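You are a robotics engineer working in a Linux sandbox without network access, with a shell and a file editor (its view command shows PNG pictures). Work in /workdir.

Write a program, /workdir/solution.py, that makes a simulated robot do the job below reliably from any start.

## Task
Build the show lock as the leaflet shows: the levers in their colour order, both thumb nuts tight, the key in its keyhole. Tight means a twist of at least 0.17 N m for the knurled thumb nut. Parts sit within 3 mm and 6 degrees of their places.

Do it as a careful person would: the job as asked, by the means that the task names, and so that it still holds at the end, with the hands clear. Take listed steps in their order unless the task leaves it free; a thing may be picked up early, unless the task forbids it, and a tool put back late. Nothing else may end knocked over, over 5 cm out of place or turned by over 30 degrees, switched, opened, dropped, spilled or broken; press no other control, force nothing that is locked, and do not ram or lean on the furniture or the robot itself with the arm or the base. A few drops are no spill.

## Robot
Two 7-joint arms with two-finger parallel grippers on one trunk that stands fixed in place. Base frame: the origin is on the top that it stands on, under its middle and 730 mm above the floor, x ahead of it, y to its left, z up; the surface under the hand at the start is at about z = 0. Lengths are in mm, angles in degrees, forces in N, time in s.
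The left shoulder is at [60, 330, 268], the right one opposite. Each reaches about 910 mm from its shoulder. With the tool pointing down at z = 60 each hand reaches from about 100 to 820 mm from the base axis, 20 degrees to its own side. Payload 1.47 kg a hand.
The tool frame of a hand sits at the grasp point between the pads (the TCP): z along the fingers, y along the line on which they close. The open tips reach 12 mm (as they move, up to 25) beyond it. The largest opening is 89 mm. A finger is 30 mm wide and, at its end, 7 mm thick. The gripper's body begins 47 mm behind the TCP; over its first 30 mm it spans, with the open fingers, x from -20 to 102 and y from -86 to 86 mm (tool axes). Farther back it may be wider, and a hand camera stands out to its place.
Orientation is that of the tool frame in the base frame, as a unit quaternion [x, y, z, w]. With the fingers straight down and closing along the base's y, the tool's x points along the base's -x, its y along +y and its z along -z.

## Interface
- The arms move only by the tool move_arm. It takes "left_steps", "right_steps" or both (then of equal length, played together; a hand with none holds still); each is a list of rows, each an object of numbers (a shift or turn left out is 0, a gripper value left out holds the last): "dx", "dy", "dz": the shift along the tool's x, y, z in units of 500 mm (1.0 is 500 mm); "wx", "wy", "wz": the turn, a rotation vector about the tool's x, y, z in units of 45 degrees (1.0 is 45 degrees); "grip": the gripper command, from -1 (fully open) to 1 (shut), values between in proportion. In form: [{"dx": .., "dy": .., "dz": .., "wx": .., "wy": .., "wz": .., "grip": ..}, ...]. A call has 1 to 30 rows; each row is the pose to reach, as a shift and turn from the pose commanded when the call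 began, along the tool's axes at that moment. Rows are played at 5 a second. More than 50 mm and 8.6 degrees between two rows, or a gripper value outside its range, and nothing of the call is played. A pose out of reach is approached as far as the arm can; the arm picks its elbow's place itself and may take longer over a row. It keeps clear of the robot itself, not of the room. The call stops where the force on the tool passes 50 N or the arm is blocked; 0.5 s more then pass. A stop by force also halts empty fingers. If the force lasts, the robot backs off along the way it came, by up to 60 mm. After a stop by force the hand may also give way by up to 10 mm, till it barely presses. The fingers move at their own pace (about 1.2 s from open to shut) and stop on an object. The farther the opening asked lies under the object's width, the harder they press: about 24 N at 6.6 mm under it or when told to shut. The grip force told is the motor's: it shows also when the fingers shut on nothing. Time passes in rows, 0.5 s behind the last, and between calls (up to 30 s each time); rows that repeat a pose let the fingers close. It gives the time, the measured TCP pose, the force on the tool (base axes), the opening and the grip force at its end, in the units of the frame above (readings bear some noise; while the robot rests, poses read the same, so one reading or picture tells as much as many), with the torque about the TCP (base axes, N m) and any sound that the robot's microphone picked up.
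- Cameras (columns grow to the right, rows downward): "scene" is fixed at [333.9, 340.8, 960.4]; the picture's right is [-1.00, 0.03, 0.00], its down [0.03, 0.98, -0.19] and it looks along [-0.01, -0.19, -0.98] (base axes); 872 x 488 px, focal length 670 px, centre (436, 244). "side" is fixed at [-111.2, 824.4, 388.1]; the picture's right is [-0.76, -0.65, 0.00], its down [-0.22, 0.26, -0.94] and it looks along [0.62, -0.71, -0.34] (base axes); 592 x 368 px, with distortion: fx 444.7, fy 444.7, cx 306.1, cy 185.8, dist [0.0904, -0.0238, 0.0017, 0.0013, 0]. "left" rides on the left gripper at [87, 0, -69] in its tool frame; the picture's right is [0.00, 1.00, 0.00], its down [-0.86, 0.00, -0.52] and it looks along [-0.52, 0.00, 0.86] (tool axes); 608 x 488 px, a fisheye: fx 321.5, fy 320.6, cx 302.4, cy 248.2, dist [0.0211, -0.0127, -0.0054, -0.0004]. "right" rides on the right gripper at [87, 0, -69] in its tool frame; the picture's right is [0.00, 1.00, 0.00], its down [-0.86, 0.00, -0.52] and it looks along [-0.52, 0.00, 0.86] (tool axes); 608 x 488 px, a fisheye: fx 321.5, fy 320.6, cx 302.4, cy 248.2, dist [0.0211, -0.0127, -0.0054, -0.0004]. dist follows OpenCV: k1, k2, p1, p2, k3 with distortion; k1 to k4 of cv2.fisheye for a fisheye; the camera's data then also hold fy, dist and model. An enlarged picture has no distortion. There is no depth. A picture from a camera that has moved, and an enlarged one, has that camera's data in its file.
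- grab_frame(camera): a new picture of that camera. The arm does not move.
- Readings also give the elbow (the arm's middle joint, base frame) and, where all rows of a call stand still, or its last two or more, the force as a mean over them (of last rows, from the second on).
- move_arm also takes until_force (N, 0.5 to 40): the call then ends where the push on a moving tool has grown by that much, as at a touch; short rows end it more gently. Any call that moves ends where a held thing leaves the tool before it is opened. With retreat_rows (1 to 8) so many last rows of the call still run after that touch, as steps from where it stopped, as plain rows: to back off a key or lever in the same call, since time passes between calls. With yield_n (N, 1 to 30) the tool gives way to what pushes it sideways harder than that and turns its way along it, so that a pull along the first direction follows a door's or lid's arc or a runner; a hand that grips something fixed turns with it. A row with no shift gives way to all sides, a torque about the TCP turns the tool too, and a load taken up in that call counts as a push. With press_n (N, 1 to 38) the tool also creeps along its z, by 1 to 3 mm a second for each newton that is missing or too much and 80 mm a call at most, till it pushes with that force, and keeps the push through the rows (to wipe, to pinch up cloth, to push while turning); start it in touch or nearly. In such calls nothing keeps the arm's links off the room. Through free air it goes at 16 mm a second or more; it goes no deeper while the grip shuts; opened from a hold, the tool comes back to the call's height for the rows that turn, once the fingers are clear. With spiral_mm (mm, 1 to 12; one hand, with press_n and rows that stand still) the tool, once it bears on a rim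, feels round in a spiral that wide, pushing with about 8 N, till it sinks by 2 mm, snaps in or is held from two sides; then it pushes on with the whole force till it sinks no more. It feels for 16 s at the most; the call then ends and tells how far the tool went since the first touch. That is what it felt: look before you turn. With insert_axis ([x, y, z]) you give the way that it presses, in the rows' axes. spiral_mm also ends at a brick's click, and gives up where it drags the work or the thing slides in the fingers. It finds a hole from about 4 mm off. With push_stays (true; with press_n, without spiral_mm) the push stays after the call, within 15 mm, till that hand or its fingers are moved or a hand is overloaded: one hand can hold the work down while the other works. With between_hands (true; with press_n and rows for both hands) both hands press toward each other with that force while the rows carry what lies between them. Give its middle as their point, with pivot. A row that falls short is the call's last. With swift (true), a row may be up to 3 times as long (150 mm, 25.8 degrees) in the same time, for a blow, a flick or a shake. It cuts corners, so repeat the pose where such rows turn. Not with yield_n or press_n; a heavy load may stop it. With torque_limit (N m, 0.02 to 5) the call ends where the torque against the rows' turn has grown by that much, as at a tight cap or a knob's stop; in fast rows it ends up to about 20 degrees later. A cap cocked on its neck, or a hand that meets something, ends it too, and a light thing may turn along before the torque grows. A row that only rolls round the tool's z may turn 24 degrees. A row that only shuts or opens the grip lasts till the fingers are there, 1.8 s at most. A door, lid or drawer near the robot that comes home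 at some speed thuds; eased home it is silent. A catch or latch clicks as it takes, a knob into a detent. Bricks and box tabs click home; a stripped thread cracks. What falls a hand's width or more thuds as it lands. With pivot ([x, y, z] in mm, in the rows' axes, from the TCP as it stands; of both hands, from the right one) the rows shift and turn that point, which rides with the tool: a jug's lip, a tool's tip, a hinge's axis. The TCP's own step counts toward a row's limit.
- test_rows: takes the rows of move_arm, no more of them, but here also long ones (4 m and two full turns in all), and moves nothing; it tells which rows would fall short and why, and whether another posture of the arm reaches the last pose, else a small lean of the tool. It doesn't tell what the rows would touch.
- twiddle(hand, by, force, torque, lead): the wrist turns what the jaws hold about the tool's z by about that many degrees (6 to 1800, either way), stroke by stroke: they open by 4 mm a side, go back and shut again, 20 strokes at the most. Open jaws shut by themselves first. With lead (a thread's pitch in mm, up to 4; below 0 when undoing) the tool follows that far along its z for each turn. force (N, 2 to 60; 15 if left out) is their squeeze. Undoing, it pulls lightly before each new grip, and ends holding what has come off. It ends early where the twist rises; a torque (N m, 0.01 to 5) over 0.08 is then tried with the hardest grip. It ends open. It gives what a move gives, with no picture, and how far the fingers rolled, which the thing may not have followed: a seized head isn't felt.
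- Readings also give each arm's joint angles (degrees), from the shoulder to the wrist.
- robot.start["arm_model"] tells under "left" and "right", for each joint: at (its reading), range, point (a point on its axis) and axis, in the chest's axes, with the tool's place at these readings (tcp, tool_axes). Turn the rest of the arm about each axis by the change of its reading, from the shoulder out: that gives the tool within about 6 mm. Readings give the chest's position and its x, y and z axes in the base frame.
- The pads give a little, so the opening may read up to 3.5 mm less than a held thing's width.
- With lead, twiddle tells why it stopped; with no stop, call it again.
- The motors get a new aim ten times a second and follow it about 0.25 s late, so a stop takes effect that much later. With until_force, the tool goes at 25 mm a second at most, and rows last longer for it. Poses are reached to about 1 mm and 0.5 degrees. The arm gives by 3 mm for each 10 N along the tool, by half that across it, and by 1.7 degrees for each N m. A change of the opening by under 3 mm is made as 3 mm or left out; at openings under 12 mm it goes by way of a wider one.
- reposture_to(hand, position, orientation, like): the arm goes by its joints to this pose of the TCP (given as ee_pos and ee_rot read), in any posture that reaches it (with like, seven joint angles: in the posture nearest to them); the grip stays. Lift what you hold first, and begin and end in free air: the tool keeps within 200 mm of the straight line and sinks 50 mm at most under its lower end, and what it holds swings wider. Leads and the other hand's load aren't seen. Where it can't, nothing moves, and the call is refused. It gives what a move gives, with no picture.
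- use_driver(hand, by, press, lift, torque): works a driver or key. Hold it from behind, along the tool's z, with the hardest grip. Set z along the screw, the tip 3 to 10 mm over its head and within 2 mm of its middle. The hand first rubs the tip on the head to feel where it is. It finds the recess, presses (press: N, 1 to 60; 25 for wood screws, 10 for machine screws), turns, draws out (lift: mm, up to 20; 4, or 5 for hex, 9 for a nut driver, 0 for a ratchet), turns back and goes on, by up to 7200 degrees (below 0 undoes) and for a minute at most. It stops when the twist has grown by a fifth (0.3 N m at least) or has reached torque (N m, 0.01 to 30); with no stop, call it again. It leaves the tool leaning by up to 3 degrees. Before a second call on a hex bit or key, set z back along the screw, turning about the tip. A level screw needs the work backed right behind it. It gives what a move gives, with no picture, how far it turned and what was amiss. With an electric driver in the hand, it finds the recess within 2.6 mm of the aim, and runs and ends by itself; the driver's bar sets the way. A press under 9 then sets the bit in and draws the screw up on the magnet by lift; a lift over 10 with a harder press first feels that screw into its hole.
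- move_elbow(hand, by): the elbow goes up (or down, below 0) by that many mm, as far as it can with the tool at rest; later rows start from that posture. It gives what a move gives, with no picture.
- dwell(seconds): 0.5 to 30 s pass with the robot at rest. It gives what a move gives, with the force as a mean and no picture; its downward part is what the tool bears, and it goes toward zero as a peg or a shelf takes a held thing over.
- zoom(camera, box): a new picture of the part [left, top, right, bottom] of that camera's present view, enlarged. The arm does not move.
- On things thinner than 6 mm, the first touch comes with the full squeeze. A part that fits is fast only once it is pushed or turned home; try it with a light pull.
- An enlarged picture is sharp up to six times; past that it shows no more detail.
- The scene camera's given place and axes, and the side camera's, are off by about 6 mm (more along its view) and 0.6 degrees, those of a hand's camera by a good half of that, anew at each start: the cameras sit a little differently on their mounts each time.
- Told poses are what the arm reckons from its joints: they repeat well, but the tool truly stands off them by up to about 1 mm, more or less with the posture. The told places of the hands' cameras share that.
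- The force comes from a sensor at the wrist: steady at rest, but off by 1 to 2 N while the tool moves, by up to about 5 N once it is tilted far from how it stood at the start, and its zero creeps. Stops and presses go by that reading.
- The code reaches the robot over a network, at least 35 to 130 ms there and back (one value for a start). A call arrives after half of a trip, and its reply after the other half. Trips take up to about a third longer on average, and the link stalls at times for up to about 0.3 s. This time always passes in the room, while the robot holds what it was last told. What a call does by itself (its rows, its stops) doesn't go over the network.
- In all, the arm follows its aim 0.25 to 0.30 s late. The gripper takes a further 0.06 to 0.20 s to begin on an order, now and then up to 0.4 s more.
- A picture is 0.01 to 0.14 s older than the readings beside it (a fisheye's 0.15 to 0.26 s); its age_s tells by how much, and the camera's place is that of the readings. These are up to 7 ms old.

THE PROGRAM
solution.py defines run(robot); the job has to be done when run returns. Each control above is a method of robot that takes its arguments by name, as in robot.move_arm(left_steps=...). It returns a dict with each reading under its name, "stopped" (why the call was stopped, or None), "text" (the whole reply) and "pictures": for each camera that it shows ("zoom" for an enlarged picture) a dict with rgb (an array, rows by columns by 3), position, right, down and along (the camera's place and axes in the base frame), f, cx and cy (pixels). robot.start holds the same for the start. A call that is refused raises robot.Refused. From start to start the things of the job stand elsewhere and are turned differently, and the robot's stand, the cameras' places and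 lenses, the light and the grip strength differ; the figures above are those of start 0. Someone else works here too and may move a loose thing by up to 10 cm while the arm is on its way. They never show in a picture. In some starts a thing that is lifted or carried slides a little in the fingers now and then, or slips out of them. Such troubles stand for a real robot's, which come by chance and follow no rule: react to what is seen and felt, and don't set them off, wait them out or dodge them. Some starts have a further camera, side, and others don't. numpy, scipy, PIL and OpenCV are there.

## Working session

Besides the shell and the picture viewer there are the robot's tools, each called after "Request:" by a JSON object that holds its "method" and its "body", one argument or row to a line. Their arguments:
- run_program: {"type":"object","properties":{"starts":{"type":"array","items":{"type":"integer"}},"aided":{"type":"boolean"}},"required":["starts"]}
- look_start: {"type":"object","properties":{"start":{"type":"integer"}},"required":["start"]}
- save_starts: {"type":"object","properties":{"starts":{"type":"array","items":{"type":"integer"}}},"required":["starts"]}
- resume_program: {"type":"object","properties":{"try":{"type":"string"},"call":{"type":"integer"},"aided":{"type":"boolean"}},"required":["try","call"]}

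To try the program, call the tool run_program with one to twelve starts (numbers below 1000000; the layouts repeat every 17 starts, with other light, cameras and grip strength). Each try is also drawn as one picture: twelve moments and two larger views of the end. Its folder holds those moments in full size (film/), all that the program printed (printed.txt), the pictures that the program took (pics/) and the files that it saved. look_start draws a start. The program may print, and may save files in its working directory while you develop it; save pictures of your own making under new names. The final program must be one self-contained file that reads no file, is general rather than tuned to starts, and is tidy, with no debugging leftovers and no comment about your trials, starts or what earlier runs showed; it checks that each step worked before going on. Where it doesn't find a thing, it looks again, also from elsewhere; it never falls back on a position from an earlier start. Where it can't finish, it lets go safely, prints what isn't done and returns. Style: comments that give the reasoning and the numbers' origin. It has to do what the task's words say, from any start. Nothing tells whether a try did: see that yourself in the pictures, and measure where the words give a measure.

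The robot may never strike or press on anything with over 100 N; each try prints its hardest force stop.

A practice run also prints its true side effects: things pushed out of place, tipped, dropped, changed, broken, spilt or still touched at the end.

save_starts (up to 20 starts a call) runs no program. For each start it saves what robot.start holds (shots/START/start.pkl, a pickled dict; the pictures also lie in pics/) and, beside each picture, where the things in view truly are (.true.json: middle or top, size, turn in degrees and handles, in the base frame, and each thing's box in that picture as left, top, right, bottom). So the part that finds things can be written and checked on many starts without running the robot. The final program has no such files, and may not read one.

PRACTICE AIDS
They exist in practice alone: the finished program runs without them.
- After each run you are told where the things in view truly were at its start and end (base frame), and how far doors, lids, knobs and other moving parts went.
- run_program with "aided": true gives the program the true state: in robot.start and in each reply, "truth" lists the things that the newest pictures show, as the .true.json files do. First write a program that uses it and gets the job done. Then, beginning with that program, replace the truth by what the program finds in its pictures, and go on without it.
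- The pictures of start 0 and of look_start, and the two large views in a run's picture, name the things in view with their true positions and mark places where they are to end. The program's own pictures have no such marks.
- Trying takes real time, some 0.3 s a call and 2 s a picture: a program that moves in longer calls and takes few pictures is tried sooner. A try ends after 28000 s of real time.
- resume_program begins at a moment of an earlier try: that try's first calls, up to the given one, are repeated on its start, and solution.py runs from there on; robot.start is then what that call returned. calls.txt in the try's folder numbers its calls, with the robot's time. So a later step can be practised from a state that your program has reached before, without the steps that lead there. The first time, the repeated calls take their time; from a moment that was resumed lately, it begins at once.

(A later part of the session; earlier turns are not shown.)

```bash
cd /workdir && cat src/70_build.py
```

```text
# ---------------------------------------------------------------------------------------
# Building
# ---------------------------------------------------------------------------------------

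TWIST = 0.25  # N m; asked for is 0.17, and the wrist's reading errs a little
ATTEMPTS = 30  # for each part; fewer if the same thing keeps going wrong


def misplacement(part, T):
    """How far (mm, degrees) a pose in the case is from the part's place."""
    centre = part.shape.centre
    spin = wrap(yaw_of(T) - yaw_of(part.seat), part.period) if part.period else 0
    return np.linalg.norm(apply(T, centre) - apply(part.seat, centre)), np.hypot(spin, lean_of(T))


def in_place(part, T):
    """The task allows 3 mm and 6 degrees; a quarter of that is left for errors of measuring."""
    distance, turn = misplacement(part, T)
    return distance < 2.25 and turn < 4.5


def on_its_way(part, T):
    """Whether a part at this pose in the case can be got home without lifting it again."""
    if part.shape is LATCH:
        return (np.abs(between(part.seat @ pose(8), T)) < (10, 2.5, 2.5, 8, 5, 5)).all()
    if part.shape is NUT:
        return lean_of(T) < 10 and (np.abs((T - part.seat)[:3, 3]) < (2.5, 2.5, 16)).all()
    if part.shape is LEVER:
        return (np.abs(between(part.seat @ pose(-21), T @ pose(-21))) < (2, 2, 1.5, 5, 5, 12)).all()
    return in_place(part, T)


class Builder(Planner):
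    # --- handling

    def check_grip(self, arm, part, grip):
        # The pads give, so the opening may read up to 3.5 mm less than the width.
        if not max(grip.width - 4.5, 1) < arm.gap < grip.width + 2.5:
            raise Trouble(f"the fingers do not hold the {part.name} as they should")

    def reach_down(self, arm, part, T):
        arm.move(T @ pose(z=-50))
        if arm.feel(T @ pose(z=-6), stride=5) > 3:
            raise Trouble(f"the fingers met something above the {part.name}")
        arm.settle(T)

    def come_to(self, part, plan):
        """Hovers by the part and measures it; False if the plan no longer holds."""
        arm, planned = plan.arm, part.pose
        self.use(arm)
        arm.set_gap(plan.gap)
        arm.travel(hover(planned @ plan.grip.pose))
        arm.rest()
        if not self.look_at_loose(arm, part):
            part.pose = None
            return False
        T = part.pose @ plan.grip.pose
        part.failed.append(T)
        return np.abs(between(planned, part.pose)).max() < 12 and self.can_work(arm, part, T, plan.gap)

    def take(self, part, plan):
        arm, grip, T = plan.arm, plan.grip, part.pose @ plan.grip.pose
        part.fumbles += 1
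        self.reach_down(arm, part, T)
        low = part.shape.lowest(part.pose)
        if low < 2 and apply(T, hand_points(grip.width))[:, 2].min() < low + 0.5:
            # A thin part leaves no margin for the arm's own error, so the tips feel for the table.
            arm.feel(raised(arm.pose, -1.5), force=3, stride=0.7)
        arm.set_gap(0)
        held = grip._replace(pose=inv(part.pose) @ arm.pose)
        self.check_grip(arm, part, held)
        # A pinch may hide the part, but to be set down elsewhere it need not be measured.
        with suppress(*[Trouble] * (plan.target is None)):
            held = self.look_at_held(arm, part, held, lifted=False)
        self.held, part.last_seen, part.pose = held, apply(part.pose, part.shape.centre), None
        off, up, away = lift(part, arm.pose)
        arm.run(arm.line(off, 6) + arm.line(up, start=off) + arm.line(away, start=up))
        self.check_grip(arm, part, self.held)
        part.failed.pop()
        part.fumbles = 0

    def drag(self, part, goals):
        """Draws a part along under the shut fingers, whose rubber holds better than its bed."""
        for goal in goals:
            if plan := self.plan_drag(part, goal):
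                break
        else:
            part.pose = None
            raise Trouble(f"no arm can get at the {part.name}")
        arm, shift, part.fumbles = plan.arm, goal @ inv(part.pose), 0
        if self.come_to(part, plan):
            T = part.pose @ plan.grip.pose
            part.last_seen, part.pose = apply(goal, part.shape.centre), None
            arm.move(T @ pose(z=-50))
            arm.feel(T @ pose(z=2), stride=5)
            arm.play([arm.pose] * 3 + arm.line(shift @ arm.pose, 3), press_n=4)
            self.withdraw(arm)

    def withdraw(self, arm):
        clear = arm.pose @ pose(z=-30)
        arm.run(arm.line(clear, 10) + arm.line(hover(arm.pose), start=clear))

    def let_go(self, arm, part):
        # The key's bow is 26 mm wide, and must not catch should it turn.
        arm.set_gap(34 if part is self.key else self.held.width + SNUG)
        self.held = None
        self.withdraw(arm)

    def put_down(self, arm, part):
        T, resting = self.free_place(arm, part)
        tool = T @ self.held.pose
        arm.travel(hover(tool))
        arm.move(raised(tool, 30))
        arm.feel(raised(tool, -1.5), stride=3)
        self.note(part, resting)
        self.let_go(arm, part)

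    def measure(self, arm, part, slack):
        """Measures part and case from one spot, so that the camera's errors cancel.

        Low in the case less of the part shows, so there a change within slack counts as none.
        """
        arm.rest()
        self.check_grip(arm, part, self.held)
        seen, corners = self.look_at_held(arm, part, self.held), part.shape.corners
        if np.abs(apply(self.held.pose @ inv(seen.pose), corners) - corners).max() > slack:
            self.held = seen
        slide = between(self.ending.grip.pose, self.held.pose)
        if part is not self.key and (np.abs(slide[[0, 2]]).max() > 4.5 or abs(slide[4]) > 8):
            raise Trouble(f"the {part.name} has slid too far in the fingers")
        self.look_at_case(arm, [(part.shape, arm.pose @ inv(self.held.pose))])

    def insert(self, arm, part, target):
        """Lowers the held part into the case until it is down at its place."""
        def tool(height):
            return self.case.pose @ raised(target, height) @ self.held.pose

        def height():
            return (arm.pose - tool(0))[2, 3]

        above = part.entry - target[2, 3]
        arm.travel(tool(max(above + 45, CARRY - 20 - tool(0)[2, 3])))
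        self.measure(arm, part, 0)
        arm.move(tool(above + 15))
        arm.feel(tool(above), stride=4)
        # Fingers that reach below a lever must stop short of the next; it drops the rest.
        end = max(-1.5, 0.5 - apply(self.held.pose, hand_points(self.held.width))[:, 2].min())
        down = max(0, end) + part.snag / 2 + 0.3
        if part.shape is NUT:
            # It slips 5 mm onto its stud before the thread begins.
            end, down = STUD_TOP - 8 - target[2, 3], STUD_TOP - 2 - target[2, 3]
        # Bevels need a firmer push, but that would turn a long part in the fingers.
        push = 10 if part.shape.radius < 25 else 4
        part.failed.append(tool(0))
        # The camera looks along the tool's x, and so judges that direction worst.
        for attempt, (dx, dy) in enumerate(((0, 0), (0, 0), (1, 0), (-1, 0), (0, 1), (0, -1))):
            self.measure(arm, part, 0.3 if attempt else 1.0)
            arm.settle(pose(*tool(0)[:3, :2] @ (dx, dy)) @ tool(above))
            for force in (4, push, push):
                before = height()
                arm.feel(raised(arm.pose, end - before), force)
                if not end + 2.5 < height() < before - 0.5:
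                    break
            if height() < down:
                part.failed.pop()
                return self.check_grip(arm, part, self.held)
            arm.move(raised(arm.pose, above - height()), 8)
        raise Trouble(f"the {part.name} does not go in")

    def push_latch(self, arm, part):
        """Slides the latch home with the edge of the shut fingers."""
        start, home = (self.case.pose @ part.seat @ pushing(self.ending.grip, out)
                       for out in (LATCH_OUT + 5, 0))
        arm.set_gap(0)
        arm.travel(hover(start))
        self.reach_down(arm, part, start)
        arm.feel(home, force=8)
        part.pose = part.seat
        arm.move(start, 10)
        self.withdraw(arm)

    def comb(self, arm, part):
        """Lines up all the levers on the pivot, by closing the fingers to just over their width."""
        def tool():
            T = self.case.pose @ part.seat @ self.ending.grip.pose
            return raised(T, FLOOR + 3.5 + tip_reach(31) - T[2, 3])

        # 39 mm is all that fits beside the latch. It takes in levers up to 5 degrees out.
        arm.set_gap(39)
        arm.travel(hover(tool()))
        arm.rest()
        self.look_at_case(arm)
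        arm.settle(raised(tool(), RIM - FLOOR))
        arm.feel(raised(arm.pose, FLOOR - RIM), force=3)
        arm.set_gap(31.5)
        arm.set_gap(37)
        part.pose = part.seat
        self.withdraw(arm)

    def tighten(self, arm, part):
        """Runs the nut down its stud, some six turns, until the wrist feels the twist."""
        if not self.held:
            T = self.where(part) @ self.ending.grip.pose
            arm.set_gap(self.ending.grip.width + SLACK)
            arm.travel(hover(T))
            self.reach_down(arm, part, T)
        # From here on the nut must not be lifted, as the case would come along.
        self.held = None
        for _ in range(6):
            stopped = arm.call("twiddle", hand=arm.side, by=1800, force=15, torque=TWIST,
                               lead=1.0)["stopped"]
            if stopped:
                break
        if "torque asked" not in (stopped or ""):
            raise Trouble(f"the nut did not get tight ({stopped})")
        self.withdraw(arm)

    # --- the steps of the leaflet

    def bring(self, part):
        """Takes the part into the case, or at least to a better place on the table."""
        if part.pose is None:
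            self.find(part)
        T = inv(self.case.pose) @ part.pose
        if self.ending and on_its_way(part, T):
            if part.shape is LEVER and misplacement(part, T)[1] > 5:
                return self.drag(part, [self.case.pose @ part.seat])
            part.pose, part.seated = T, True
            return self.use(self.ending.arm)
        plan = self.plan(part) if part.fumbles < 3 else None
        if plan is None:
            return self.drag(part, self.ways_out(part))
        if not self.come_to(part, plan):
            return
        self.take(part, plan)
        if plan.target is None:
            return self.put_down(plan.arm, part)
        self.insert(plan.arm, part, plan.target)
        part.pose, part.seated = plan.target, True
        if part.shape is not NUT:
            self.let_go(plan.arm, part)

    def inspect(self, part):
        """Where the part is in the case, if it can be seen. Bad news has to be seen twice."""
        arm, seen = self.active, None
        arm.rest()
        for _ in chain([None], self.look_round(apply(self.where(part), part.shape.centre), 200)):
            self.look_at_case(arm)
            found = self.look_at_seated(arm, part)
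            if found is not None and (in_place(part, found) or seen is not None):
                return found
            seen = seen if found is None else found
        return seen

    def install(self, part):
        """One attempt at a part; True once it is seen to be in its place."""
        if not part.seated:
            self.bring(part)
        if not part.seated:
            return False
        if part.shape is LATCH:
            self.push_latch(self.active, part)
        if part.shape is NUT:
            self.tighten(self.active, part)
        # The last lever hides the others, which may have been turned a little meanwhile.
        if part.shape is LEVER and (part is self.levers[-1] or misplacement(part, part.pose)[1] > 2):
            self.comb(self.active, part)
        seen = self.inspect(part)
        if seen is not None and in_place(part, seen):
            part.pose = seen
            return True
        part.last_seen = apply(self.where(part), part.shape.centre)
        if seen is None or part.shape is not NUT:
            part.pose, part.seated = None, False
        raise Trouble(f"the {part.name} is not to be seen in its place")

    def back_off(self, part):
        """Gets the hand up, whatever has happened. It only opens if that drops nothing."""
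        arm = self.active
        arm.call("dwell", seconds=1.0)
        if self.held and arm.gap < 1:
            part.last_seen = apply(arm.pose @ inv(self.held.pose), part.shape.centre)
            self.held, part.pose, part.seated = None, None, False
        if not self.held and arm.readings[arm.side + "_grip_force"] > 1:
            arm.set_gap(arm.gap + SNUG)
        # Close to the robot's own body, a leaning hand may only get out along its fingers.
        for back in (0, 40):
            if arm.pose[2, 3] < CARRY - 20:
                T = arm.pose @ pose(z=-back)
                arm.play(arm.line(T, 15) + arm.line(raised(T, CARRY - T[2, 3]), 15, T))

    def recover(self, part):
        """Ends with the case found and the hands empty."""
        self.back_off(part)
        if self.case_lost:
            self.find_case()
        if self.held:
            self.put_down(self.active, part)

    def persist(self, action, part):
        """Tries until the action succeeds, starting afresh after any trouble."""
        self.current, troubles, troubled = part, Counter(), False
        for _ in range(ATTEMPTS):
            try:
                if troubled:
                    self.recover(part)
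                troubled = False
                if action(part):
                    return
            except Trouble as trouble:
                troubled = True
                troubles[str(trouble)] += 1
                if troubles[str(trouble)] > ATTEMPTS / 5:
                    raise
                print(f"Another attempt is needed: {trouble}.")
        raise Trouble(f"{ATTEMPTS} attempts at the {part.name} have failed")

    def get_bearings(self, case):
        if case.pose is None:
            self.survey([case], 1)
        if case.pose is None:
            raise Trouble("the case is nowhere to be seen")
        self.use(self.left)
        self.survey([self.block, *self.parts[:-1]], 6)
        return True

    def assemble(self):
        for part in self.parts:
            if part not in self.done:
                self.persist(self.install, part)
                self.done.append(part)

    def stand_down(self):
        """Sets down whatever is still held, if need be just where it is, and clears the hands."""
        arm = self.active
        with suppress(Trouble):
            self.recover(self.current)
        with suppress(Trouble):
            if self.held:
                arm.feel(raised(arm.pose, -arm.pose[2, 3]), stride=5)
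                self.let_go(arm, self.current)
        with suppress(Trouble):
            self.park(self.active)


def run(robot):
    builder = Builder(robot)
    try:
        builder.persist(builder.get_bearings, builder.case)
        builder.assemble()
        print("The lock is built.")
    except Trouble as trouble:
        missing = ", ".join(part.name for part in builder.parts if part not in builder.done)
        print(f"Giving up: {trouble}. Not done: {missing}.")
    builder.stand_down()
```

```bash
cd /workdir && cat dev/l.sh dev/debug.py && ls runs | tail -30
```

```text
#!/bin/bash
# l.sh RUN from to [all]: log lines between sim times
f=/workdir/runs/$1/log.txt
awk -v a=$2 -v b=$3 '{t=substr($1,2)+0} t>=a&&t<=b' $f | if [ -n "$4" ]; then cat; else grep -v "^[^]]*\] *\(  \|travel\|feel\|settle\)"; fi | cut -c1-${W:-210}


# ======================= DEBUG (never in the final file) =======================
import pickle, time, traceback, sys, zlib, base64
from PIL import Image
_T0=time.time(); _N=[0]; _LOG=open('log.txt','w'); _NOW=[0.0]
def log(*a):
    print(f'[{_NOW[0]:.0f}s c{_N[0]}]',*a,file=_LOG,flush=True)
_NAMES={v:k for k,v in list(globals().items()) if isinstance(v,Shape)}
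def _name(s): return _NAMES.get(s) or [n+'w' for k,n in _NAMES.items() if vars(k).get('whole') is s][0]
def _p(T): return f'({T[0,3]:.1f},{T[1,3]:.1f},{T[2,3]:.1f} y{yaw_of(T):.1f} l{lean_of(T):.1f})' if T is not None else 'None'
def _overlay(v,shape,T,others,tag):
    im=v.picture['rgb'].copy(); m=v.shows(shape,T,others)
    for u in v.project(apply(T,shape.points[m])):
        if 1<u[0]<im.shape[1]-1 and 0<u[1]<im.shape[0]: im[int(u[1]),int(u[0])-1:int(u[0])+1]=(255,0,255)
    cv2.putText(im,tag,(4,16),0,.55,(255,255,0),1); Image.fromarray(im).save(f'o{_N[0]:04d}_{tag.split()[0]}.jpg',quality=88)
_depth=[0]
_fit,_best_fit,_recognise,_recognise_fallen=fit,best_fit,recognise,recognise_fallen
def _report(shape,f,views,others):
    view=views[-1]
    if _depth[0]==0:
        log('  fit',_name(shape),f'{f.score:.2f}',_p(f.pose)); _overlay(view,shape,f.pose,others,f'{_name(shape)} {f.score:.2f}')
def fit(shape,T,view,freedom,reach=2.5,others=(),**k):
    f=_fit(shape,T,view,freedom,reach,others,**k); _report(shape,f,view,others); return f
def best_fit(shape,starts,view,freedom,reach=2.5,others=(),**k):
    _depth[0]+=1; f=_best_fit(shape,starts,view,freedom,reach,others,**k); _depth[0]-=1; _report(shape,f,view,others); return f
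def recognise(part,view,spot,*a):
    _depth[0]+=1; f=_recognise(part,view,spot,*a); _depth[0]-=1
    log('  recognise',part.name,np.round(spot),f'{f.score:.2f}',_p(f.pose))
    return f
def recognise_fallen(part,view,spot,known,level):
    _depth[0]+=1; f=_recognise_fallen(part,view,spot,known,level); _depth[0]-=1
    log('fallen?',part.name,np.round(spot),level,f'{f.score:.2f}',_p(f.pose)); _overlay(view,part.shape.whole,f.pose,(),f'fallen{int(level)} {f.score:.2f}')
    return f
class _Robot:
    def __init__(s,r): s.r=r; s.start=r.start; s.Refused=r.Refused
    def __getattr__(s,name):
        def call(**k):
            try: rep=getattr(s.r,name)(**k)
            except s.r.Refused as e: log('  REFUSED',name,e); raise
            _N[0]+=1; _NOW[0]=rep.get('time_s',_NOW[0])
            if name=='test_rows':
                if 'every row is in reach' not in rep['text']: log('  test:',rep['text'][:110].replace('\n',' '))
            elif name not in('grab_frame','zoom','dwell','move_arm') or rep.get('stopped') or 'heard' in rep['text'] or 'sound' in rep['text']:
                side='left' if 'left_steps' in k or k.get('hand')=='left' else 'right'
                extra=[l for l in rep['text'].split('\n') if not l.startswith(('left_','right_','time_s','chest','left joints','right joints'))]
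                extra=' '.join(extra).replace("the force on the tool changed by as much as was asked; the commanded pose now lies on the row's","TOUCH")
                log('  ',name,{a:b for a,b in k.items() if 'steps' not in a},'|',extra[:330],rep.get(side+'_ee_pos'),'F',rep.get(side+'_wrist_force'),'M',rep.get(side+'_torque'),'gap',rep.get(side+'_finger_gap'))
            return rep
        return call
def _wrap(cls,name,show):
    f=getattr(cls,name)
    def g(self,*a,**k):
        try: r=f(self,*a,**k)
        except Trouble as e:
            if not getattr(e,'logged',0): e.logged=1; log(name,'TROUBLE',e)
            raise
        t=show(self,a,r)
        if t: log(name,t)
        return r
    setattr(cls,name,g)
_wrap(Bench,'calibrate',lambda s,a,r:f'{a[0].side} fix {np.round(between(np.eye(4),a[0].fix),2)} case {_p(s.case.pose)}')
_wrap(Bench,'look_at_held',lambda s,a,r:f'{a[1].name} change {np.round(between(r.pose,a[2].pose),2)} gap {a[0].gap}')
_wrap(Planner,'plan_drag',lambda s,a,r:f'=== {a[0].name} {_p(a[0].pose)} to {_p(a[1])} '+('NONE' if r is None else f'{r.arm.side} cost {r.cost:.1f} {_p(a[0].pose@r.grip.pose)}'))
_wrap(Builder,'comb',lambda s,a,r:'done')
_wrap(Planner,'plan',lambda s,a,r:f'=== {a[0].name} {_p(a[0].pose)} NONE' if r is None else f'=== {a[0].name} {_p(a[0].pose)} {r.arm.side} cost {r.cost:.1f} gap {r.gap} pick {np.round(r.arm.polar(a[0].pose@r.grip.pose))} '+(f'RELAY w{r.grip.width}' if r.target is None else f'place {np.round(r.arm.polar(s.case.pose@r.target@r.grip.pose)[:4])}'))
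_wrap(Planner,'free_place',lambda s,a,r:_p(r[0])+_p(r[1]))
_wrap(Builder,'inspect',lambda s,a,r:f'>>> {a[0].name} '+('None' if r is None else f'{np.round(misplacement(a[0],r),1)} {np.round(between(a[0].seat,r),1)}'))
_wrap(Builder,'install',lambda s,a,r:None)
_wrap(Bench,'find',lambda s,a,r:f'{a[0].name} {_p(a[0].pose)}')
_wrap(Bench,'confirm',lambda s,a,r:f'{a[0].name} {r} {_p(a[0].pose)}')
_wrap(Bench,'find_case',lambda s,a,r:_p(s.case.pose))
_wrap(Builder,'recover',lambda s,a,r:'done')
_wrap(Arm,'feel',lambda s,a,r:f'left {r:.2f} off {np.round(between(s.pose,a[0]),2)} F {s.readings[s.side+"_wrist_force"]}')
_wrap(Arm,'travel',lambda s,a,r:f'{s.side} {np.round(s.polar(s.pose)[:4])} J {np.round(s.joints)} elbow {np.round(s.readings[s.side+"_elbow"])}')
_wrap(Arm,'settle',lambda s,a,r:f'{np.round(between(s.pose,a[0]),2)}')
def _all(s): return [s.case,s.block,*s.parts]
def _state(s):
    arms={a.side:{k:v for k,v in vars(a).items() if k not in('robot','readings')} for a in (s.left,s.right)}
    arms={a:{**d,'lens':{**d['lens'],'rgb':np.zeros_like(d['lens']['rgb'])}} for a,d in arms.items()}
    return dict(arms=arms,readings={k:v for k,v in s.left.readings.items() if k.startswith(('left_','right_'))},
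        parts=[(p.pose,p.seated,p.last_seen) for p in _all(s)],ribs={_all(s).index(p):T for p,T in s.ribs.items()},
        map={k:v for k,v in vars(s.map).items() if k not in('grid','apart')},active=s.active.side,done=[s.parts.index(p) for p in s.done],failed=[p.failed for p in s.parts])
def restore(robot,st):
    class R: start=None
    b=Builder.__new__(Builder); rd=st['readings']; init=Arm.__init__
    def fake(a,r,side,readings): a.stuck=False; vars(a).update(st['arms'][side]); a.robot=robot; a.readings=rd
    Arm.__init__=fake; R.start={}; b.__init__(R); Arm.__init__=init
    b.active=getattr(b,st['active'])
    for p,(T,sd,ls) in zip(_all(b),st['parts']): p.pose,p.seated,p.last_seen=T,sd,ls
    b.ribs={_all(b)[i]:T for i,T in st['ribs'].items()}; vars(b.map).update({k:(v if v.shape==b.map.free.shape else v.repeat(2,0).repeat(2,1)) for k,v in st['map'].items() if k!='feet'})
    b.done=[b.parts[i] for i in st.get('done',[i for i,p in enumerate(b.parts) if p.seated])]
    return b
_install=Builder.install
def _inst(s,part):
    open(f'state_{_N[0]}_{part.name.split()[0]}.pkl','wb').write(zlib.compress(pickle.dumps(_state(s)))); return _install(s,part)
Builder.install=_inst
def resume(robot,blob,call):
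    _N[0]=call; b=restore(robot,pickle.loads(zlib.decompress(base64.b64decode(blob)))); b.left.rest()
    return b
def _say(*a):
    log('PRINT',*a); __import__('builtins').print(f'[{_NOW[0]:.0f}s c{_N[0]}]',*a)
print=lambda *a,**k: __import__('builtins').print(*a,**k) if k else _say(*a)
_run=run
def run(robot):
    np.set_printoptions(suppress=True,linewidth=200)
    try: _run(_Robot(robot))
    except Exception: log(traceback.format_exc()); print(traceback.format_exc()[-300:])
    print('real',round(time.time()-_T0),'s, cpu',round(time.process_time()))
015_start14
015_start2
015_start4
015_start5
015_start6
015_start7
015_start8
015_start9
016_start0
016_start11
016_start13
016_start16
016_start2
016_start3
016_start4
016_start5
016_start6
017_start11
018_start1
018_start11
018_start12
018_start13
018_start14
018_start15
018_start16
018_start3
018_start6
018_start7
018_start8
018_start9
```

```bash
cd /workdir && cat src/30_vision.py src/35_colour.py
```

```text
# ---------------------------------------------------------------------------------------
# Pictures: projecting, searching for a shape, fitting it
# ---------------------------------------------------------------------------------------

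class View:
    """One picture and its camera; fix is the camera's true pose in the frame of its told one."""

    def __init__(self, picture, fix=np.eye(4), blockers=()):
        self.picture = picture
        self.told = np.eye(4)
        axes = np.array([picture[k] for k in ("right", "down", "along")]).T
        self.told[:3, :3] = Rotation.from_matrix(axes).as_matrix()
        self.told[:3, 3] = picture["position"]
        self.pose = self.told @ fix
        self.blockers = list(blockers)
        self.image = cv2.GaussianBlur(picture["rgb"].astype(np.float32), (0, 0), 0.8)

    @property
    def eye(self):
        return self.pose[:3, 3]

    def project(self, points):
        p = self.picture
        x, y, z = np.moveaxis((points - self.eye) @ self.pose[:3, :3], -1, 0)
        if p.get("model") == "fisheye":
            r = np.hypot(x, y) + 1e-9
            angle = np.arctan2(r, z)
            scale = angle * np.polyval(np.r_[p["dist"][::-1], 1], angle ** 2) / r
        else:
            scale = 1 / np.maximum(z, 1e-3)
        return np.stack([p["cx"] + p["f"] * scale * x,
                         p["cy"] + p.get("fy", p["f"]) * scale * y], -1)

    def covers(self, uv, margin=4):
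        height, width = self.image.shape[:2]
        return ((uv > margin) & (uv < [width - margin, height - margin])).all(-1)

    def colours(self, uv):
        """Colours at an (n, m, 2) array of picture coordinates; pixel centres lie at halves."""
        return cv2.remap(self.image, (uv - 0.5).astype(np.float32), None, cv2.INTER_LINEAR,
                         borderMode=cv2.BORDER_REPLICATE)

    def shows(self, shape, T, others=()):
        """Which of the shape's edge points are in the picture and not hidden."""
        probes = apply(T, shape.probes)
        seen = shape.shows(apply(inv(T), self.eye)) & self.covers(self.project(probes))
        for other, U in [*others, *self.blockers]:
            seen[seen] = ~other.hides(apply(inv(U), probes[seen]), apply(inv(U), self.eye))
        return seen

    def along(self, point, z):
        """The place at height z that is seen where the point is."""
        return self.eye + (point - self.eye) * (z - self.eye[2]) / (point[2] - self.eye[2])

    def nearer_and_farther(self, shape, T, rises):
        """Poses that look much the same as T from here."""
        centre = apply(T, shape.centre)
        return [pose(*(self.along(centre, centre[2] + rise) - centre)) @ T for rise in rises]

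    def model(self, shape, T):
        """The shape with the edges that are of use from this side."""
        return shape if unit(apply(inv(T), self.eye) - shape.centre)[2] > 0.55 else shape.whole


def find_edges(view, points, tangents, reach):
    """Looks across each expected edge, reach mm to either side, for the real one.

    Returns the picture's normals (in mm per pixel) and how far off each edge is (mm, or nan).
    """
    uv = view.project(points)
    along = unit(view.project(points + 0.1 * tangents) - uv)
    across = along[:, ::-1] * [1, -1]
    mm = np.linalg.norm(points - view.eye, axis=1, keepdims=True) / view.picture["f"]
    span = max(reach / np.median(mm), 2.5)
    offsets = np.arange(-int(span) - 2, int(span) + 3)
    line = uv[:, None] + offsets[:, None] * across[:, None]
    profile = sum(view.colours(line + k * along[:, None]) for k in (-2, 0, 2)) / 3
    slope = np.linalg.norm(profile[:, 2:] - profile[:, :-2], axis=2) / 2
    left, middle, right = slope[:, :-2], slope[:, 1:-1], slope[:, 2:]
    # 2.5 grey levels a pixel stand clear of the grain; nearness counts for more than strength.
    peaks = (middle >= left) & (middle > right) & (middle > 2.5)
    merit = peaks * np.sqrt(middle) * np.exp(-(offsets[2:-2] / span) ** 2)
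    k = merit.argmax(1)
    a, b, c = (s[np.arange(len(k)), k] for s in (left, middle, right))
    offset = offsets[2:-2][k] + (a - c) / np.minimum(2 * (a - 2 * b + c), -1e-6)
    return across * mm, np.where(peaks.any(1), offset * mm[:, 0], np.nan)


Fit = namedtuple("Fit", "pose score")


def fit(shape, T, views, freedom, reach=2.5, others=(), axes=None):
    """Moves the shape from pose T until its edges lie on those of the pictures.

    freedom is how far (mm, degrees) it may plausibly be from T, along and about axes, which
    ride on the shape and are level unless given. Rounded edges make a thing look some 0.15 mm
    fatter or thinner with the light; that is fitted too, lest it be taken for a change of
    distance. The score is the share of the visible edge that is found within 0.3 mm or 1.3 pixels.
    """
    axes = inv(T) @ pose(*apply(T, shape.centre)) if axes is None else axes
    start, stiffness, fat = T @ axes, np.diag(1 / np.square([*freedom, 0.15])), 0.0
    nudges = [axes @ step(0.01 * e) @ inv(axes) for e in np.eye(6)]

    def compare(view, seen):
        local, outward = shape.points[seen] + fat * shape.outward[seen], shape.outward[seen]
        points = apply(T, local)
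        normals, miss = find_edges(view, points, shape.tangents[seen] @ T[:3, :3].T, span)
        nudged = np.array([apply(T @ d, local) for d in nudges] + [apply(T, local + 0.01 * outward)])
        return normals, miss, 100 * ((view.project(nudged) - view.project(points)) * normals).sum(2).T

    for n, span in enumerate(np.r_[np.geomspace(reach, 0.5, 7), 0.5, 0.5]):
        if n % 4 == 0:
            showing = [view.shows(shape, T, others) for view in views]
            if min(seen.sum() for seen in showing) < 20:
                return Fit(T, 0.0)
        normals, miss, J = map(np.concatenate, zip(*map(compare, views, showing)))
        found, move = np.isfinite(miss), np.zeros(7)
        J, miss, strayed = J[found], miss[found], np.r_[between(start, T @ axes), fat]
        for _ in range(4):
            # Neighbouring points err alike, so each counts as a measurement good to 0.4 mm.
            weight = 1 / (1 + ((miss - J @ move) / (0.35 * span)) ** 2) ** 2 / 0.4 ** 2
            move = np.linalg.solve((J.T * weight) @ J + stiffness,
                                   (J.T * weight) @ miss - stiffness @ strayed)
        T, fat = T @ axes @ step(move[:6]) @ inv(axes), np.clip(fat + move[6], -0.3, 0.3)
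    limit = np.maximum(0.3, 1.3 * np.linalg.norm(normals[found], axis=1))
    found[found] = np.abs(miss - J @ move) < limit
    # The short edges across a long thing count for as much as all those along it.
    normals = unit(normals)
    weight = (normals @ inv(normals.T @ normals / len(normals) + 0.05 * np.eye(2)) * normals).sum(1)
    return Fit(T, np.average(found, weights=weight))


def best_fit(shape, starts, *arguments, **options):
    return max((fit(shape, T, *arguments, **options) for T in starts), key=lambda f: f.score)


def plan_grid(x, y, z, half_x, half_y, cell):
    gx, gy = np.meshgrid(np.arange(-half_x, half_x, cell), np.arange(-half_y, half_y, cell))
    return np.stack([gx + x, gy + y, np.full_like(gx, z)], -1)


def search(shape, view, poses, spread, best=5):
    """Slides each of the poses (all about one spot) up to spread mm in x and y over the picture.

    The picture is flattened onto the plane of the shape's edges, where a shift of the shape is
    a shift of its image. Edge directions are compared as doubled angles, so that it does not
    matter which side is the brighter. Returns the best few distinct poses.
    """
    cell = np.clip(shape.radius / 70, 0.3, 1.0)
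    spot = np.median(apply(poses[0], shape.points), axis=0)
    spot[:2] = apply(poses[0], shape.centre)[:2]

    def flatten(points):
        rays = points - view.eye
        return (view.eye + rays * ((spot[2] - view.eye[2]) / rays[:, 2:]) - spot) @ [1, 1j, 0]

    drawings = []
    for T in poses:
        seen = shape.shows(apply(inv(T), view.eye))
        at = flatten(apply(T, shape.points[seen]))
        along = flatten(apply(T, shape.points[seen] + 0.1 * shape.tangents[seen])) - at
        drawings.append((at, -along ** 2 / np.abs(along) / np.abs(along).sum()))
    half = max(np.abs(at).max() for at, _ in drawings) + 2
    uv = view.project(plan_grid(*spot, half + spread, half + spread, cell))
    flat = cv2.GaussianBlur(view.colours(uv), (0, 0), 0.8)
    g = cv2.Sobel(flat, cv2.CV_32F, 1, 0) / 8 + 1j * cv2.Sobel(flat, cv2.CV_32F, 0, 1) / 8
    edges = (g ** 2).sum(2) / ((np.abs(g) ** 2).sum(2) + 4.0 ** 2) * view.covers(uv)
    edges = cv2.GaussianBlur(np.dstack([edges.real, edges.imag]).astype(np.float32), (0, 0), 1.2)
    results = []
    for T, (at, weight) in zip(poses, drawings):
        template = np.zeros((int(2 * half / cell),) * 2 + (2,), np.float32)
        rows, columns = np.round((np.array([at.imag, at.real]) + half) / cell).astype(int)
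        np.add.at(template, (rows, columns), np.c_[weight.real, weight.imag])
        _, value, _, (dx, dy) = cv2.minMaxLoc(cv2.matchTemplate(edges, template, cv2.TM_CCORR))
        results.append((value, pose(dx * cell - spread, dy * cell - spread) @ T))
    chosen = []
    for _, T in sorted(results, key=lambda r: -r[0]):
        if len(chosen) < best and all(np.abs(between(T, U)).max() > 5 for U in chosen):
            chosen.append(T)
    return chosen


# ---------------------------------------------------------------------------------------
# Colours, which say where to look
# ---------------------------------------------------------------------------------------

# Ranges of hue (degrees), saturation and brightness, once the mat is scaled to MAT.
MAT = np.array([96.0, 122.0, 99.0])
COLOURS = {
    "mat": ((85, 175), (0.11, 0.34), (45, 165)),
    "red": ((-15, 11), (0.45, 1), (90, 999)),
    "copper": ((11, 29), (0.5, 1), (90, 999)),
    "wood": ((20, 38), (0.28, 0.62), (95, 999)),
    "brass": ((37, 62), (0.42, 1), (75, 999)),
    "green": ((100, 160), (0.35, 1), (80, 999)),
    "blue": ((195, 240), (0.3, 1), (80, 999)),
    "purple": ((255, 310), (0.25, 1), (80, 999)),
    "steel": ((-30, 330), (0, 0.17), (125, 999)),
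    "black": ((-30, 330), (0, 0.35), (0, 88)),
}


def mat_colour(rgb):
    """The mat is the one big greenish area; it tells the light and the camera's colour cast."""
    r, g, b = np.moveaxis(rgb.astype(float), -1, 0)
    return np.median(rgb[(g > 1.1 * r) & (g > 1.05 * b) & (g > 40)], axis=0)


def coloured(rgb, mat, name):
    hsv = cv2.cvtColor((rgb * (MAT / mat)).astype(np.float32), cv2.COLOR_RGB2HSV)
    hsv[..., 0] = (hsv[..., 0] + 30) % 360 - 30
    low, high = np.transpose(COLOURS[name])
    return ((hsv >= low) & (hsv <= high)).all(-1)
```

```bash
cd /workdir && echo "--- 7"; W=230 dev/l.sh 018_start7 0 400 | grep -v "test:" | head -40; echo "--- 14"; W=230 dev/l.sh 018_start14 700 900 | head -40
```

```text
--- 7
[81s c51] calibrate left fix [-1.7  -0.58  0.53 -0.06  0.39 -0.19] case (174.0,156.9,0.0 y98.8 l0.2)
[209s c134] calibrate right fix [ 5.35 -0.83 -3.9  -0.28 -0.31 -0.09] case (173.0,156.5,0.4 y99.0 l0.1)
[213s c138] plan TROUBLE no arm can reach the place of the latch bar
[213s c138] PRINT Another attempt is needed: no arm can reach the place of the latch bar.
[216s c140] recover done
[242s c160] plan TROUBLE no arm can reach the place of the latch bar
[242s c160] PRINT Another attempt is needed: no arm can reach the place of the latch bar.
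[245s c162] recover done
[259s c176] plan === latch bar (203.7,417.0,-0.1 y-52.8 l0.1) left cost 4.1 gap 37.9 pick [ 19. 177.  34.  18.  -0. -15.  -0.] RELAY w27.9
[276s c186] look_at_held latch bar change [-0.08  0.38  0.17  0.29 -0.33  0.3 ] gap 28.2
[280s c188] free_place (320.0,380.0,0.0 y-90.0 l0.0)(320.0,380.0,0.0 y-90.0 l0.0)
[312s c209] plan TROUBLE no arm can reach the place of the latch bar
[312s c209] PRINT Another attempt is needed: no arm can reach the place of the latch bar.
[315s c211] recover done
[338s c233] plan TROUBLE no arm can reach the place of the latch bar
[338s c233] PRINT Another attempt is needed: no arm can reach the place of the latch bar.
[340s c235] recover done
[363s c257] plan TROUBLE no arm can reach the place of the latch bar
[363s c257] PRINT Another attempt is needed: no arm can reach the place of the latch bar.
[366s c259] recover done
[388s c281] plan TROUBLE no arm can reach the place of the latch bar
[388s c281] PRINT Another attempt is needed: no arm can reach the place of the latch bar.
[391s c283] recover done
--- 14
[731s c646] plan === nut (136.0,380.4,0.0 y3.4 l0.0) NONE
[739s c671] plan_drag === nut (136.0,380.4,0.0 y3.4 l0.0) to (121.0,406.4,0.0 y3.4 l0.0) NONE
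[739s c689] plan_drag === nut (136.0,380.4,0.0 y3.4 l0.0) to (151.0,406.4,0.0 y3.4 l0.0) NONE
[739s c693] plan_drag === nut (136.0,380.4,0.0 y3.4 l0.0) to (123.0,387.9,0.0 y3.4 l0.0) NONE
[739s c711] plan_drag === nut (136.0,380.4,0.0 y3.4 l0.0) to (143.5,393.4,0.0 y3.4 l0.0) NONE
[739s c711] install TROUBLE no arm can get at the nut
[739s c711] PRINT Another attempt is needed: no arm can get at the nut.
[746s c713] recover done
[751s c719] fallen? nut [137. 381.   8.] True 0.92 (136.5,383.1,4.2 y161.2 l3.8)
[759s c725] confirm nut True (136.3,380.6,0.0 y155.7 l0.0)
[759s c725] find nut (136.3,380.6,0.0 y155.7 l0.0)
[778s c739] plan === nut (136.3,380.6,0.0 y155.7 l0.0) left cost 10.8 gap 33.0 pick [ 34. 100.  30.   6.   0. -25.  -0.] RELAY w23
[793s c750] look_at_held nut change [-0.18  0.01  0.07 -0.01  0.08 -0.51] gap 23.7
[795s c751] install TROUBLE the left arm has fallen short of its goal
[795s c751] PRINT Another attempt is needed: the left arm has fallen short of its goal.
[803s c755] free_place (240.0,140.0,0.0 y90.0 l0.0)(240.0,140.0,0.0 y90.0 l0.0)
[819s c760] recover done
[826s c765] plan === nut (240.0,140.0,0.0 y90.0 l0.0) left cost 1.1 gap 33.0 pick [-47. 262.  30.  -3.  -0.  -0.  -0.] place [-19. 272.  81.   8.]
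[840s c775] install TROUBLE the fingers do not hold the nut as they should
[840s c775] PRINT Another attempt is needed: the fingers do not hold the nut as they should.
[847s c778] recover done
[847s c780] plan === nut (238.6,140.4,0.1 y94.0 l0.0) left cost 1.1 gap 33.0 pick [-47. 261.  30. -19.   0.   0.  -0.] place [-19. 272.  81.   8.]
[863s c793] fallen? nut [242. 242.   8.] True 0.87 (241.2,236.9,5.1 y43.0 l4.1)
[869s c797] confirm nut True (240.7,240.6,0.0 y42.6 l0.0)
[869s c797] find nut (240.7,240.6,0.0 y42.6 l0.0)
[885s c804] plan === nut (240.7,240.6,0.0 y42.6 l0.0) right cost 4.1 gap 33.0 pick [ 72. 599.  30. -10.  -0.   0.  -0.] place [ 66. 627.  81.   4.]
```

```bash
cd /workdir && echo "--- 7"; W=250 dev/l.sh 018_start7 150 260 all | grep -v "fit\|recognise" | head -70
```

```text
--- 7
[153s c101]   test: left hand would fall short: row 26, 27, 28, 29 (row 26: the arm would meet the robot's body; short by 31.0 mm 
[156s c105]   test: left hand would fall short: row 26, 27, 28, 29 (row 26: the arm would meet the robot's body; short by 9.0 mm a
[165s c108] travel left [ 55. 401. 330.  90.] J [-14. -19. -35. 116. -11.  80. 100.] elbow [  0. 346. 559.]
[168s c109]    reposture_to {'hand': 'left', 'position': [289.43057454041843, 657.6608177155967, 330.0], 'like': [-165.0, -20.0, 110.0, 120.0, 0.0, 75.0, 90.0], 'orientation': [0.30070579950427334, 0.9537169507482268, -1.8412919742397704e-17, 5.83983
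[168s c110]   test: right hand would fall short: row 27, 28, 29, 30 (row 27: the arm would meet the other arm; short by 4.0 mm and
[168s c111]   test: right hand would fall short: row 26, 27, 28, 29, 30 (row 26: the arm would meet the other arm; short by 12.0 m
[178s c114] travel right [ 69. 537. 178. 142.] J [  39.   41.   36.   75.   -4.   92. -138.] elbow [ 214. -166.  462.]
[179s c117]   test: right hand would fall short: row 21, 22, 23, 24, 25, 26, 27 (row 21: the arm would meet the other arm; short b
[186s c119] travel right [ 77. 457. 179.  68.] J [ 35.  -1.  38. 128.  13.  51. -80.] elbow [  70. -283.  562.]
[193s c123] travel right [ 69. 483. 180.  -0.] J [ 31.  -1.  38. 129.   1.  41.  -1.] elbow [  74. -284.  562.]
[200s c127] travel right [ 73. 457. 179. -68.] J [ 33.  -1.  44. 128. -11.  51.  78.] elbow [  66. -283.  562.]
[201s c130]   test: right hand would fall short: row 10, 11, 12, 13, 14, 15, 16, 17, 18, 19, 20, 21, 22, 23 (row 10: the arm would
[208s c132] travel right [  80.  429.  179. -139.] J [ 37.   2.  47. 123.  -8.  64. 146.] elbow [  73. -272.  560.]
[209s c134] calibrate right fix [ 5.35 -0.83 -3.9  -0.28 -0.31 -0.09] case (173.0,156.5,0.4 y99.0 l0.1)
[213s c138]   test: right hand would fall short: row 26, 27, 28, 29 (row 26: the arm would meet the robot's body; short by 5.0 mm 
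[213s c138] plan TROUBLE no arm can reach the place of the latch bar
[213s c138] PRINT Another attempt is needed: no arm can reach the place of the latch bar.
[216s c140] recover done
[225s c143] travel right [-25. 400. 330. -90.] J [-12. -16. -11. 116.  -3.  79.  93.] elbow [  29. -334.  564.]
[227s c144]    reposture_to {'hand': 'right', 'position': [422.52311481465995, -499.04730469627975, 330.0], 'like': [-25.0, -20.0, 0.0, 120.0, 0.0, 75.0, 90.0], 'orientation': [-0.5372996083468239, 0.8433914458128857, 3.2900112277253217e-17, 5.164283
[228s c146] travel left [ 55. 400. 330.  90.] J [-141.  -45.   59.  113.   37.   94.   56.] elbow [235. 246. 494.]
[231s c147]    reposture_to {'hand': 'left', 'position': [289.43057454041843, 657.6608177155967, 330.0], 'like': [-55.0, -20.0, 0.0, 120.0, 0.0, 75.0, 89.97563085701421], 'orientation': [0.3009086109991134, 0.9536529808198494, -1.8425338364797016e-17
[232s c149]   test: left hand would fall short: row 19, 20, 21, 22 (row 19: the arm would meet the robot's body; short by 33.0 mm 
[235s c153]   test: left hand would fall short: row 26, 27, 28, 29 (row 26: the arm would meet the robot's body; short by 11.0 mm 
[237s c155] travel left [ 55. 399. 331.  90.] J [-55. -16.   0. 116.   0.  79.  90.] elbow [ 44. 307. 564.]
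[239s c156]    reposture_to {'hand': 'left', 'position': [289.43057454041843, 657.6608177155967, 330.0], 'like': [-165.0, -20.0, 110.0, 120.0, 0.0, 75.0, 90.0], 'orientation': [0.30070579950427334, 0.9537169507482268, -1.8412919742397704e-17, 5.83983
[242s c160]   test: right hand would fall short: row 26, 27, 28, 29 (row 26: the arm would meet the robot's body; short by 3.0 mm 
[242s c160] plan TROUBLE no arm can reach the place of the latch bar
[242s c160] PRINT Another attempt is needed: no arm can reach the place of the latch bar.
[245s c162] recover done
[247s c164] travel right [-25. 400. 330. -90.] J [-28. -15.   3. 116.   1.  79.  89.] elbow [  37. -314.  564.]
[248s c165]    reposture_to {'hand': 'right', 'position': [422.52311481465995, -499.04730469627975, 330.0], 'like': [-25.0, -20.0, 0.0, 120.0, 0.0, 75.0, 89.86057378511427], 'orientation': [-0.5383253843669502, 0.8427370767601099, 3.296292294323771e-
[249s c167] travel left [ 55. 400. 330.  90.] J [-141.  -45.   59.  113.   38.   94.   56.] elbow [235. 245. 493.]
[252s c168]    reposture_to {'hand': 'left', 'position': [289.59284819261984, 657.5471325760625, 330.0], 'like': [-54.971619406623276, -20.0, 0.0, 120.0, 0.0, 75.0, 90.0], 'orientation': [0.3009419948759594, 0.9536424464756579, -1.8427382537693143e-1
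[253s c170]   test: left hand would fall short: row 19, 20, 21, 22 (row 19: the arm would meet the robot's body; short by 25.0 mm 
[259s c176] plan === latch bar (203.7,417.0,-0.1 y-52.8 l0.1) left cost 4.1 gap 37.9 pick [ 19. 177.  34.  18.  -0. -15.  -0.] RELAY w27.9
```

```bash
cd /workdir && echo "--- 14"; W=250 dev/l.sh 018_start14 715 800 all | grep -v "fit\|recognise" | awk '!s[substr($0,index($0,"]")+1,95)]++' | head -50
```

```text
--- 14
[715s c597]   test: left hand would fall short: row 26, 27, 28, 29, 30 (row 26: the arm would meet the robot's body; short by 55.0
[716s c605]   test: left hand would fall short: row 26, 27, 28, 29 (row 26: the arm would meet the robot's body; short by 39.0 mm 
[719s c610]   test: left hand would fall short: row 25, 26, 27, 28, 29 (row 25: the arm would meet the robot's body; short by 75.0
[719s c614]   test: left hand would fall short: row 24, 25, 26, 27, 28 (row 24: the arm would meet the robot's body; short by 67.0
[720s c620] travel left [ 55. 400. 330.  90.] J [-55. -15.   0. 116.   0.  79.  90.] elbow [ 45. 307. 564.]
[723s c621]    reposture_to {'hand': 'left', 'position': [289.43057454041843, 657.6608177155967, 330.0], 'like': [-165.0, -20.0, 110.0, 120.0, 0.0, 75.0, 89.62738298347529], 'orientation': [0.303805402725449, 0.9527341062829796, -1.8602715700569683e-
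[724s c623]   test: right hand would fall short: row 22, 23, 24, 25, 26, 27, 28, 29, 30 (row 22: the arm would meet the other arm;
[726s c625]   test: right hand would fall short: row 23, 24, 25, 26, 27, 28, 29, 30 (row 23: the arm would meet the other arm; sho
[726s c629]   test: right hand would fall short: row 23, 26, 27, 28, 29, 30 (row 23: the arm would meet the other arm; short by 17
[727s c634]   test: right hand would fall short: row 18, 19, 20, 21, 22, 23, 24, 25, 26, 27, 28, 29, 30 (row 18: the arm is stretc
[727s c635]   test: right hand would fall short: row 23, 26, 27, 28, 29 (row 23: the arm would meet the other arm; short by 7.0 mm
[730s c641]   test: right hand would fall short: row 24, 26, 27, 28, 29, 30 (row 24: the arm would meet the other arm; short by 16
[731s c645]   test: right hand would fall short: row 23, 24, 26, 27, 28, 29, 30 (row 23: the arm would meet the other arm; short b
[731s c646] plan === nut (136.0,380.4,0.0 y3.4 l0.0) NONE
[733s c648] travel right [-25. 400. 330. -90.] J [-28. -15.   2. 116.   1.  79.  89.] elbow [  37. -315.  564.]
[734s c649]    reposture_to {'hand': 'right', 'position': [422.52311481465995, -499.04730469627975, 330.0], 'like': [-25.0, -20.0, 0.0, 120.0, 0.0, 75.0, 89.90018096006611], 'orientation': [-0.538034070423557, 0.8429230920217211, 3.294508510882153e-1
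[735s c651] travel left [ 55. 400. 330.  90.] J [-141.  -45.   59.  113.   37.   94.   56.] elbow [234. 245. 494.]
[738s c652]    reposture_to {'hand': 'left', 'position': [289.4519745703033, 657.6458322118394, 330.0], 'like': [-54.99625783930757, -20.0, 0.0, 120.0, 0.0, 75.0, 89.47500871754761], 'orientation': [0.30510309944456027, 0.9523193260190213, -1.8682176
[739s c670]   test: left hand would fall short: row 25, 26, 27, 28 (row 25: the arm would meet the robot's body; short by 44.0 mm 
[739s c671] plan_drag === nut (136.0,380.4,0.0 y3.4 l0.0) to (121.0,406.4,0.0 y3.4 l0.0) NONE
[739s c689] plan_drag === nut (136.0,380.4,0.0 y3.4 l0.0) to (151.0,406.4,0.0 y3.4 l0.0) NONE
[739s c693] plan_drag === nut (136.0,380.4,0.0 y3.4 l0.0) to (123.0,387.9,0.0 y3.4 l0.0) NONE
[739s c711] plan_drag === nut (136.0,380.4,0.0 y3.4 l0.0) to (143.5,393.4,0.0 y3.4 l0.0) NONE
[739s c711] install TROUBLE no arm can get at the nut
[739s c711] PRINT Another attempt is needed: no arm can get at the nut.
[746s c713] recover done
[746s c714]   test: left hand would fall short: row 20, 21, 22, 23 (row 20: the arm would meet the robot's body; short by 16.0 mm 
[750s c716] travel left [ 56. 142. 188.  31.] J [-48. -80.  -6. 172.  -6.  88.  38.] elbow [-131.  126.  370.]
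[751s c719] fallen? nut [137. 381.   8.] True 0.92 (136.5,383.1,4.2 y161.2 l3.8)
[751s c720]   test: left hand would fall short: row 18, 19, 20, 21, 22 (row 18: the arm would meet the robot's body; short by 9.0 
[751s c721]   test: left hand would fall short: row 20, 21, 22, 23, 24, 25, 26 (row 20: joint 2, 4 at its end (1 is at the shoulde
[758s c723] travel left [ 40. 143. 101.  10.] J [-33. -43. -13. 172.  -6.  70.  12.] elbow [-83. 251. 517.]
[759s c725] confirm nut True (136.3,380.6,0.0 y155.7 l0.0)
[759s c725] find nut (136.3,380.6,0.0 y155.7 l0.0)
[764s c727] travel left [ 55. 401. 329.  10.] J [-34. -16. -18. 116.  -5.  80.  14.] elbow [ 24. 325. 563.]
[770s c731] travel right [-25. 399. 330. -90.] J [-28. -16.   2. 116.   1.  79.  89.] elbow [  37. -315.  564.]
[773s c734] travel left [ 55. 400. 330.  10.] J [-160.   35.  124.  114.  -28.   87.   35.] elbow [-60. 421. 525.]
[776s c735]    reposture_to {'hand': 'left', 'position': [289.64677684308344, 657.5093248834039, 330.0], 'like': [-54.96218545929176, -20.0, 0.0, 120.0, 0.0, 75.0, 9.61965945957283], 'orientation': [0.8453464816432564, 0.5342184253405787, -5.17625431
[778s c737]   test: left hand would fall short: row 23, 24, 25 (row 23: the arm would meet the robot's body; short by 9.0 mm and 0
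[778s c739] plan === nut (136.3,380.6,0.0 y155.7 l0.0) left cost 10.8 gap 33.0 pick [ 34. 100.  30.   6.   0. -25.  -0.] RELAY w23
[783s c741] travel left [ 35. 130. 138.   5.] J [-42. -44.   4. 167.   4.  82.  -0.] elbow [-62. 216. 514.]
[789s c746] feel left -0.34 off [-0.92 -0.2  -0.31  0.2   0.01 -0.16] F [-0.4, 0.3, 0.6]
[792s c748] settle [ 0.28 -0.4  -0.07  0.24 -0.09 -0.16]
[793s c750] look_at_held nut change [-0.18  0.01  0.07 -0.01  0.08 -0.51] gap 23.7
[795s c751] install TROUBLE the left arm has fallen short of its goal
[795s c751] PRINT Another attempt is needed: the left arm has fallen short of its goal.
```

```bash
cd /workdir && grep -n "sleeve" runs/018_start8/log.txt | grep -v "^[0-9]*:[^]]*\]   " | cut -c1-200 | head -40; cat dev/om.py; ls runs/018_start8/pics | head -3
```

```text
98:[244s c158] plan === sleeve (127.3,118.6,-0.1 y13.7 l0.1) left cost 3.8 gap 25.0 pick [-72. 219.  38.  -4.  -0.  -0.  -0.] place [ -46.  277.   61. -134.]
103:[258s c167] install TROUBLE the fingers do not hold the sleeve as they should
104:[258s c167] PRINT Another attempt is needed: the fingers do not hold the sleeve as they should.
119:[315s c198] plan === sleeve (127.9,118.9,-0.3 y13.7 l0.0) right cost 4.4 gap 25.0 pick [ 82. 457.  38.  22.   0.   0.  -0.] place [ 67. 497.  61. -67.]
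123:[334s c208] fallen? sleeve [330. 211.  14.] True 0.97 (322.6,191.4,25.9 y177.4 l93.5)
130:[356s c220] confirm sleeve False None
132:[367s c226] fallen? sleeve [223. 149.  14.] True 0.56 (213.9,131.9,33.3 y178.9 l92.4)
133:[367s c226] fallen? sleeve [223. 149.  14.] False 0.57 (211.0,134.1,38.7 y167.8 l94.7)
134:[367s c227] fallen? sleeve [225. 197.  14.] True 0.83 (235.6,171.1,26.6 y173.5 l96.8)
137:[390s c231] confirm sleeve True (239.5,172.2,20.1 y174.3 l96.1)
138:[390s c231] find sleeve (239.5,172.2,20.1 y174.3 l96.1)
143:[407s c239] plan === sleeve (239.5,172.2,20.1 y174.3 l96.1) NONE
144:[407s c239] plan_drag === sleeve (239.5,172.2,20.1 y174.3 l96.1) to (209.5,172.2,20.1 y174.3 l96.1) NONE
145:[407s c239] plan_drag === sleeve (239.5,172.2,20.1 y174.3 l96.1) to (213.5,187.2,20.1 y174.3 l96.1) NONE
146:[407s c239] plan_drag === sleeve (239.5,172.2,20.1 y174.3 l96.1) to (213.5,157.2,20.1 y174.3 l96.1) NONE
147:[407s c239] plan_drag === sleeve (239.5,172.2,20.1 y174.3 l96.1) to (239.5,202.2,20.1 y174.3 l96.1) NONE
148:[407s c239] install TROUBLE no arm can get at the sleeve
149:[407s c239] PRINT Another attempt is needed: no arm can get at the sleeve.
152:[420s c246] fallen? sleeve [181.  59.  14.] True 0.94 (179.0,56.8,22.5 y-162.7 l180.0)
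155:[427s c250] confirm sleeve True (179.4,57.1,0.0 y16.2 l0.0)
156:[427s c250] find sleeve (179.4,57.1,0.0 y16.2 l0.0)
159:[434s c255] plan === sleeve (179.4,57.1,0.0 y16.2 l0.0) left cost 2.3 gap 25.0 pick [-66. 295.  38.  -7.  -0.   0.  -0.] place [ -46.  278.   61. -134.]
165:[450s c266] look_at_held sleeve change [-0.39 -0.51  0.06 -0.04  0.02 -0.09] gap 14.8
168:[460s c270] look_at_held sleeve change [-0.12  0.65  0.82  0.2   0.48  1.85] gap 14.8
172:[465s c275] look_at_held sleeve change [-0.29  0.07 -0.23 -0.03  0.89 -2.32] gap 14.8
180:[475s c284] inspect >>> sleeve [0.4 2. ] [ 0.3  0.2 -0.1  0.1  0.   2. ]
# usage: om.py RUN size cols call1 call2 ... -> /tmp/k.png (overlays by call number)
import sys,glob; from PIL import Image
run,size,cols=sys.argv[1],int(sys.argv[2]),int(sys.argv[3])
fs=[sorted(glob.glob(f'/workdir/runs/{run}/o{int(c):04d}_*.jpg'))[-1] for c in sys.argv[4:]]
W=Image.new('RGB',(size*cols,size*((len(fs)+cols-1)//cols)))
for i,f in enumerate(fs):
    im=Image.open(f); im=im.resize((size,int(size*im.height/im.width)),Image.LANCZOS); W.paste(im,(size*(i%cols),size*(i//cols)))
W.save('/tmp/k.png')
000_left.json
000_left.png
000_right.json
```

```bash
cd /workdir && python3 dev/om.py 018_start8 400 4 208 227 231 246
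```

```text
(no output)
```

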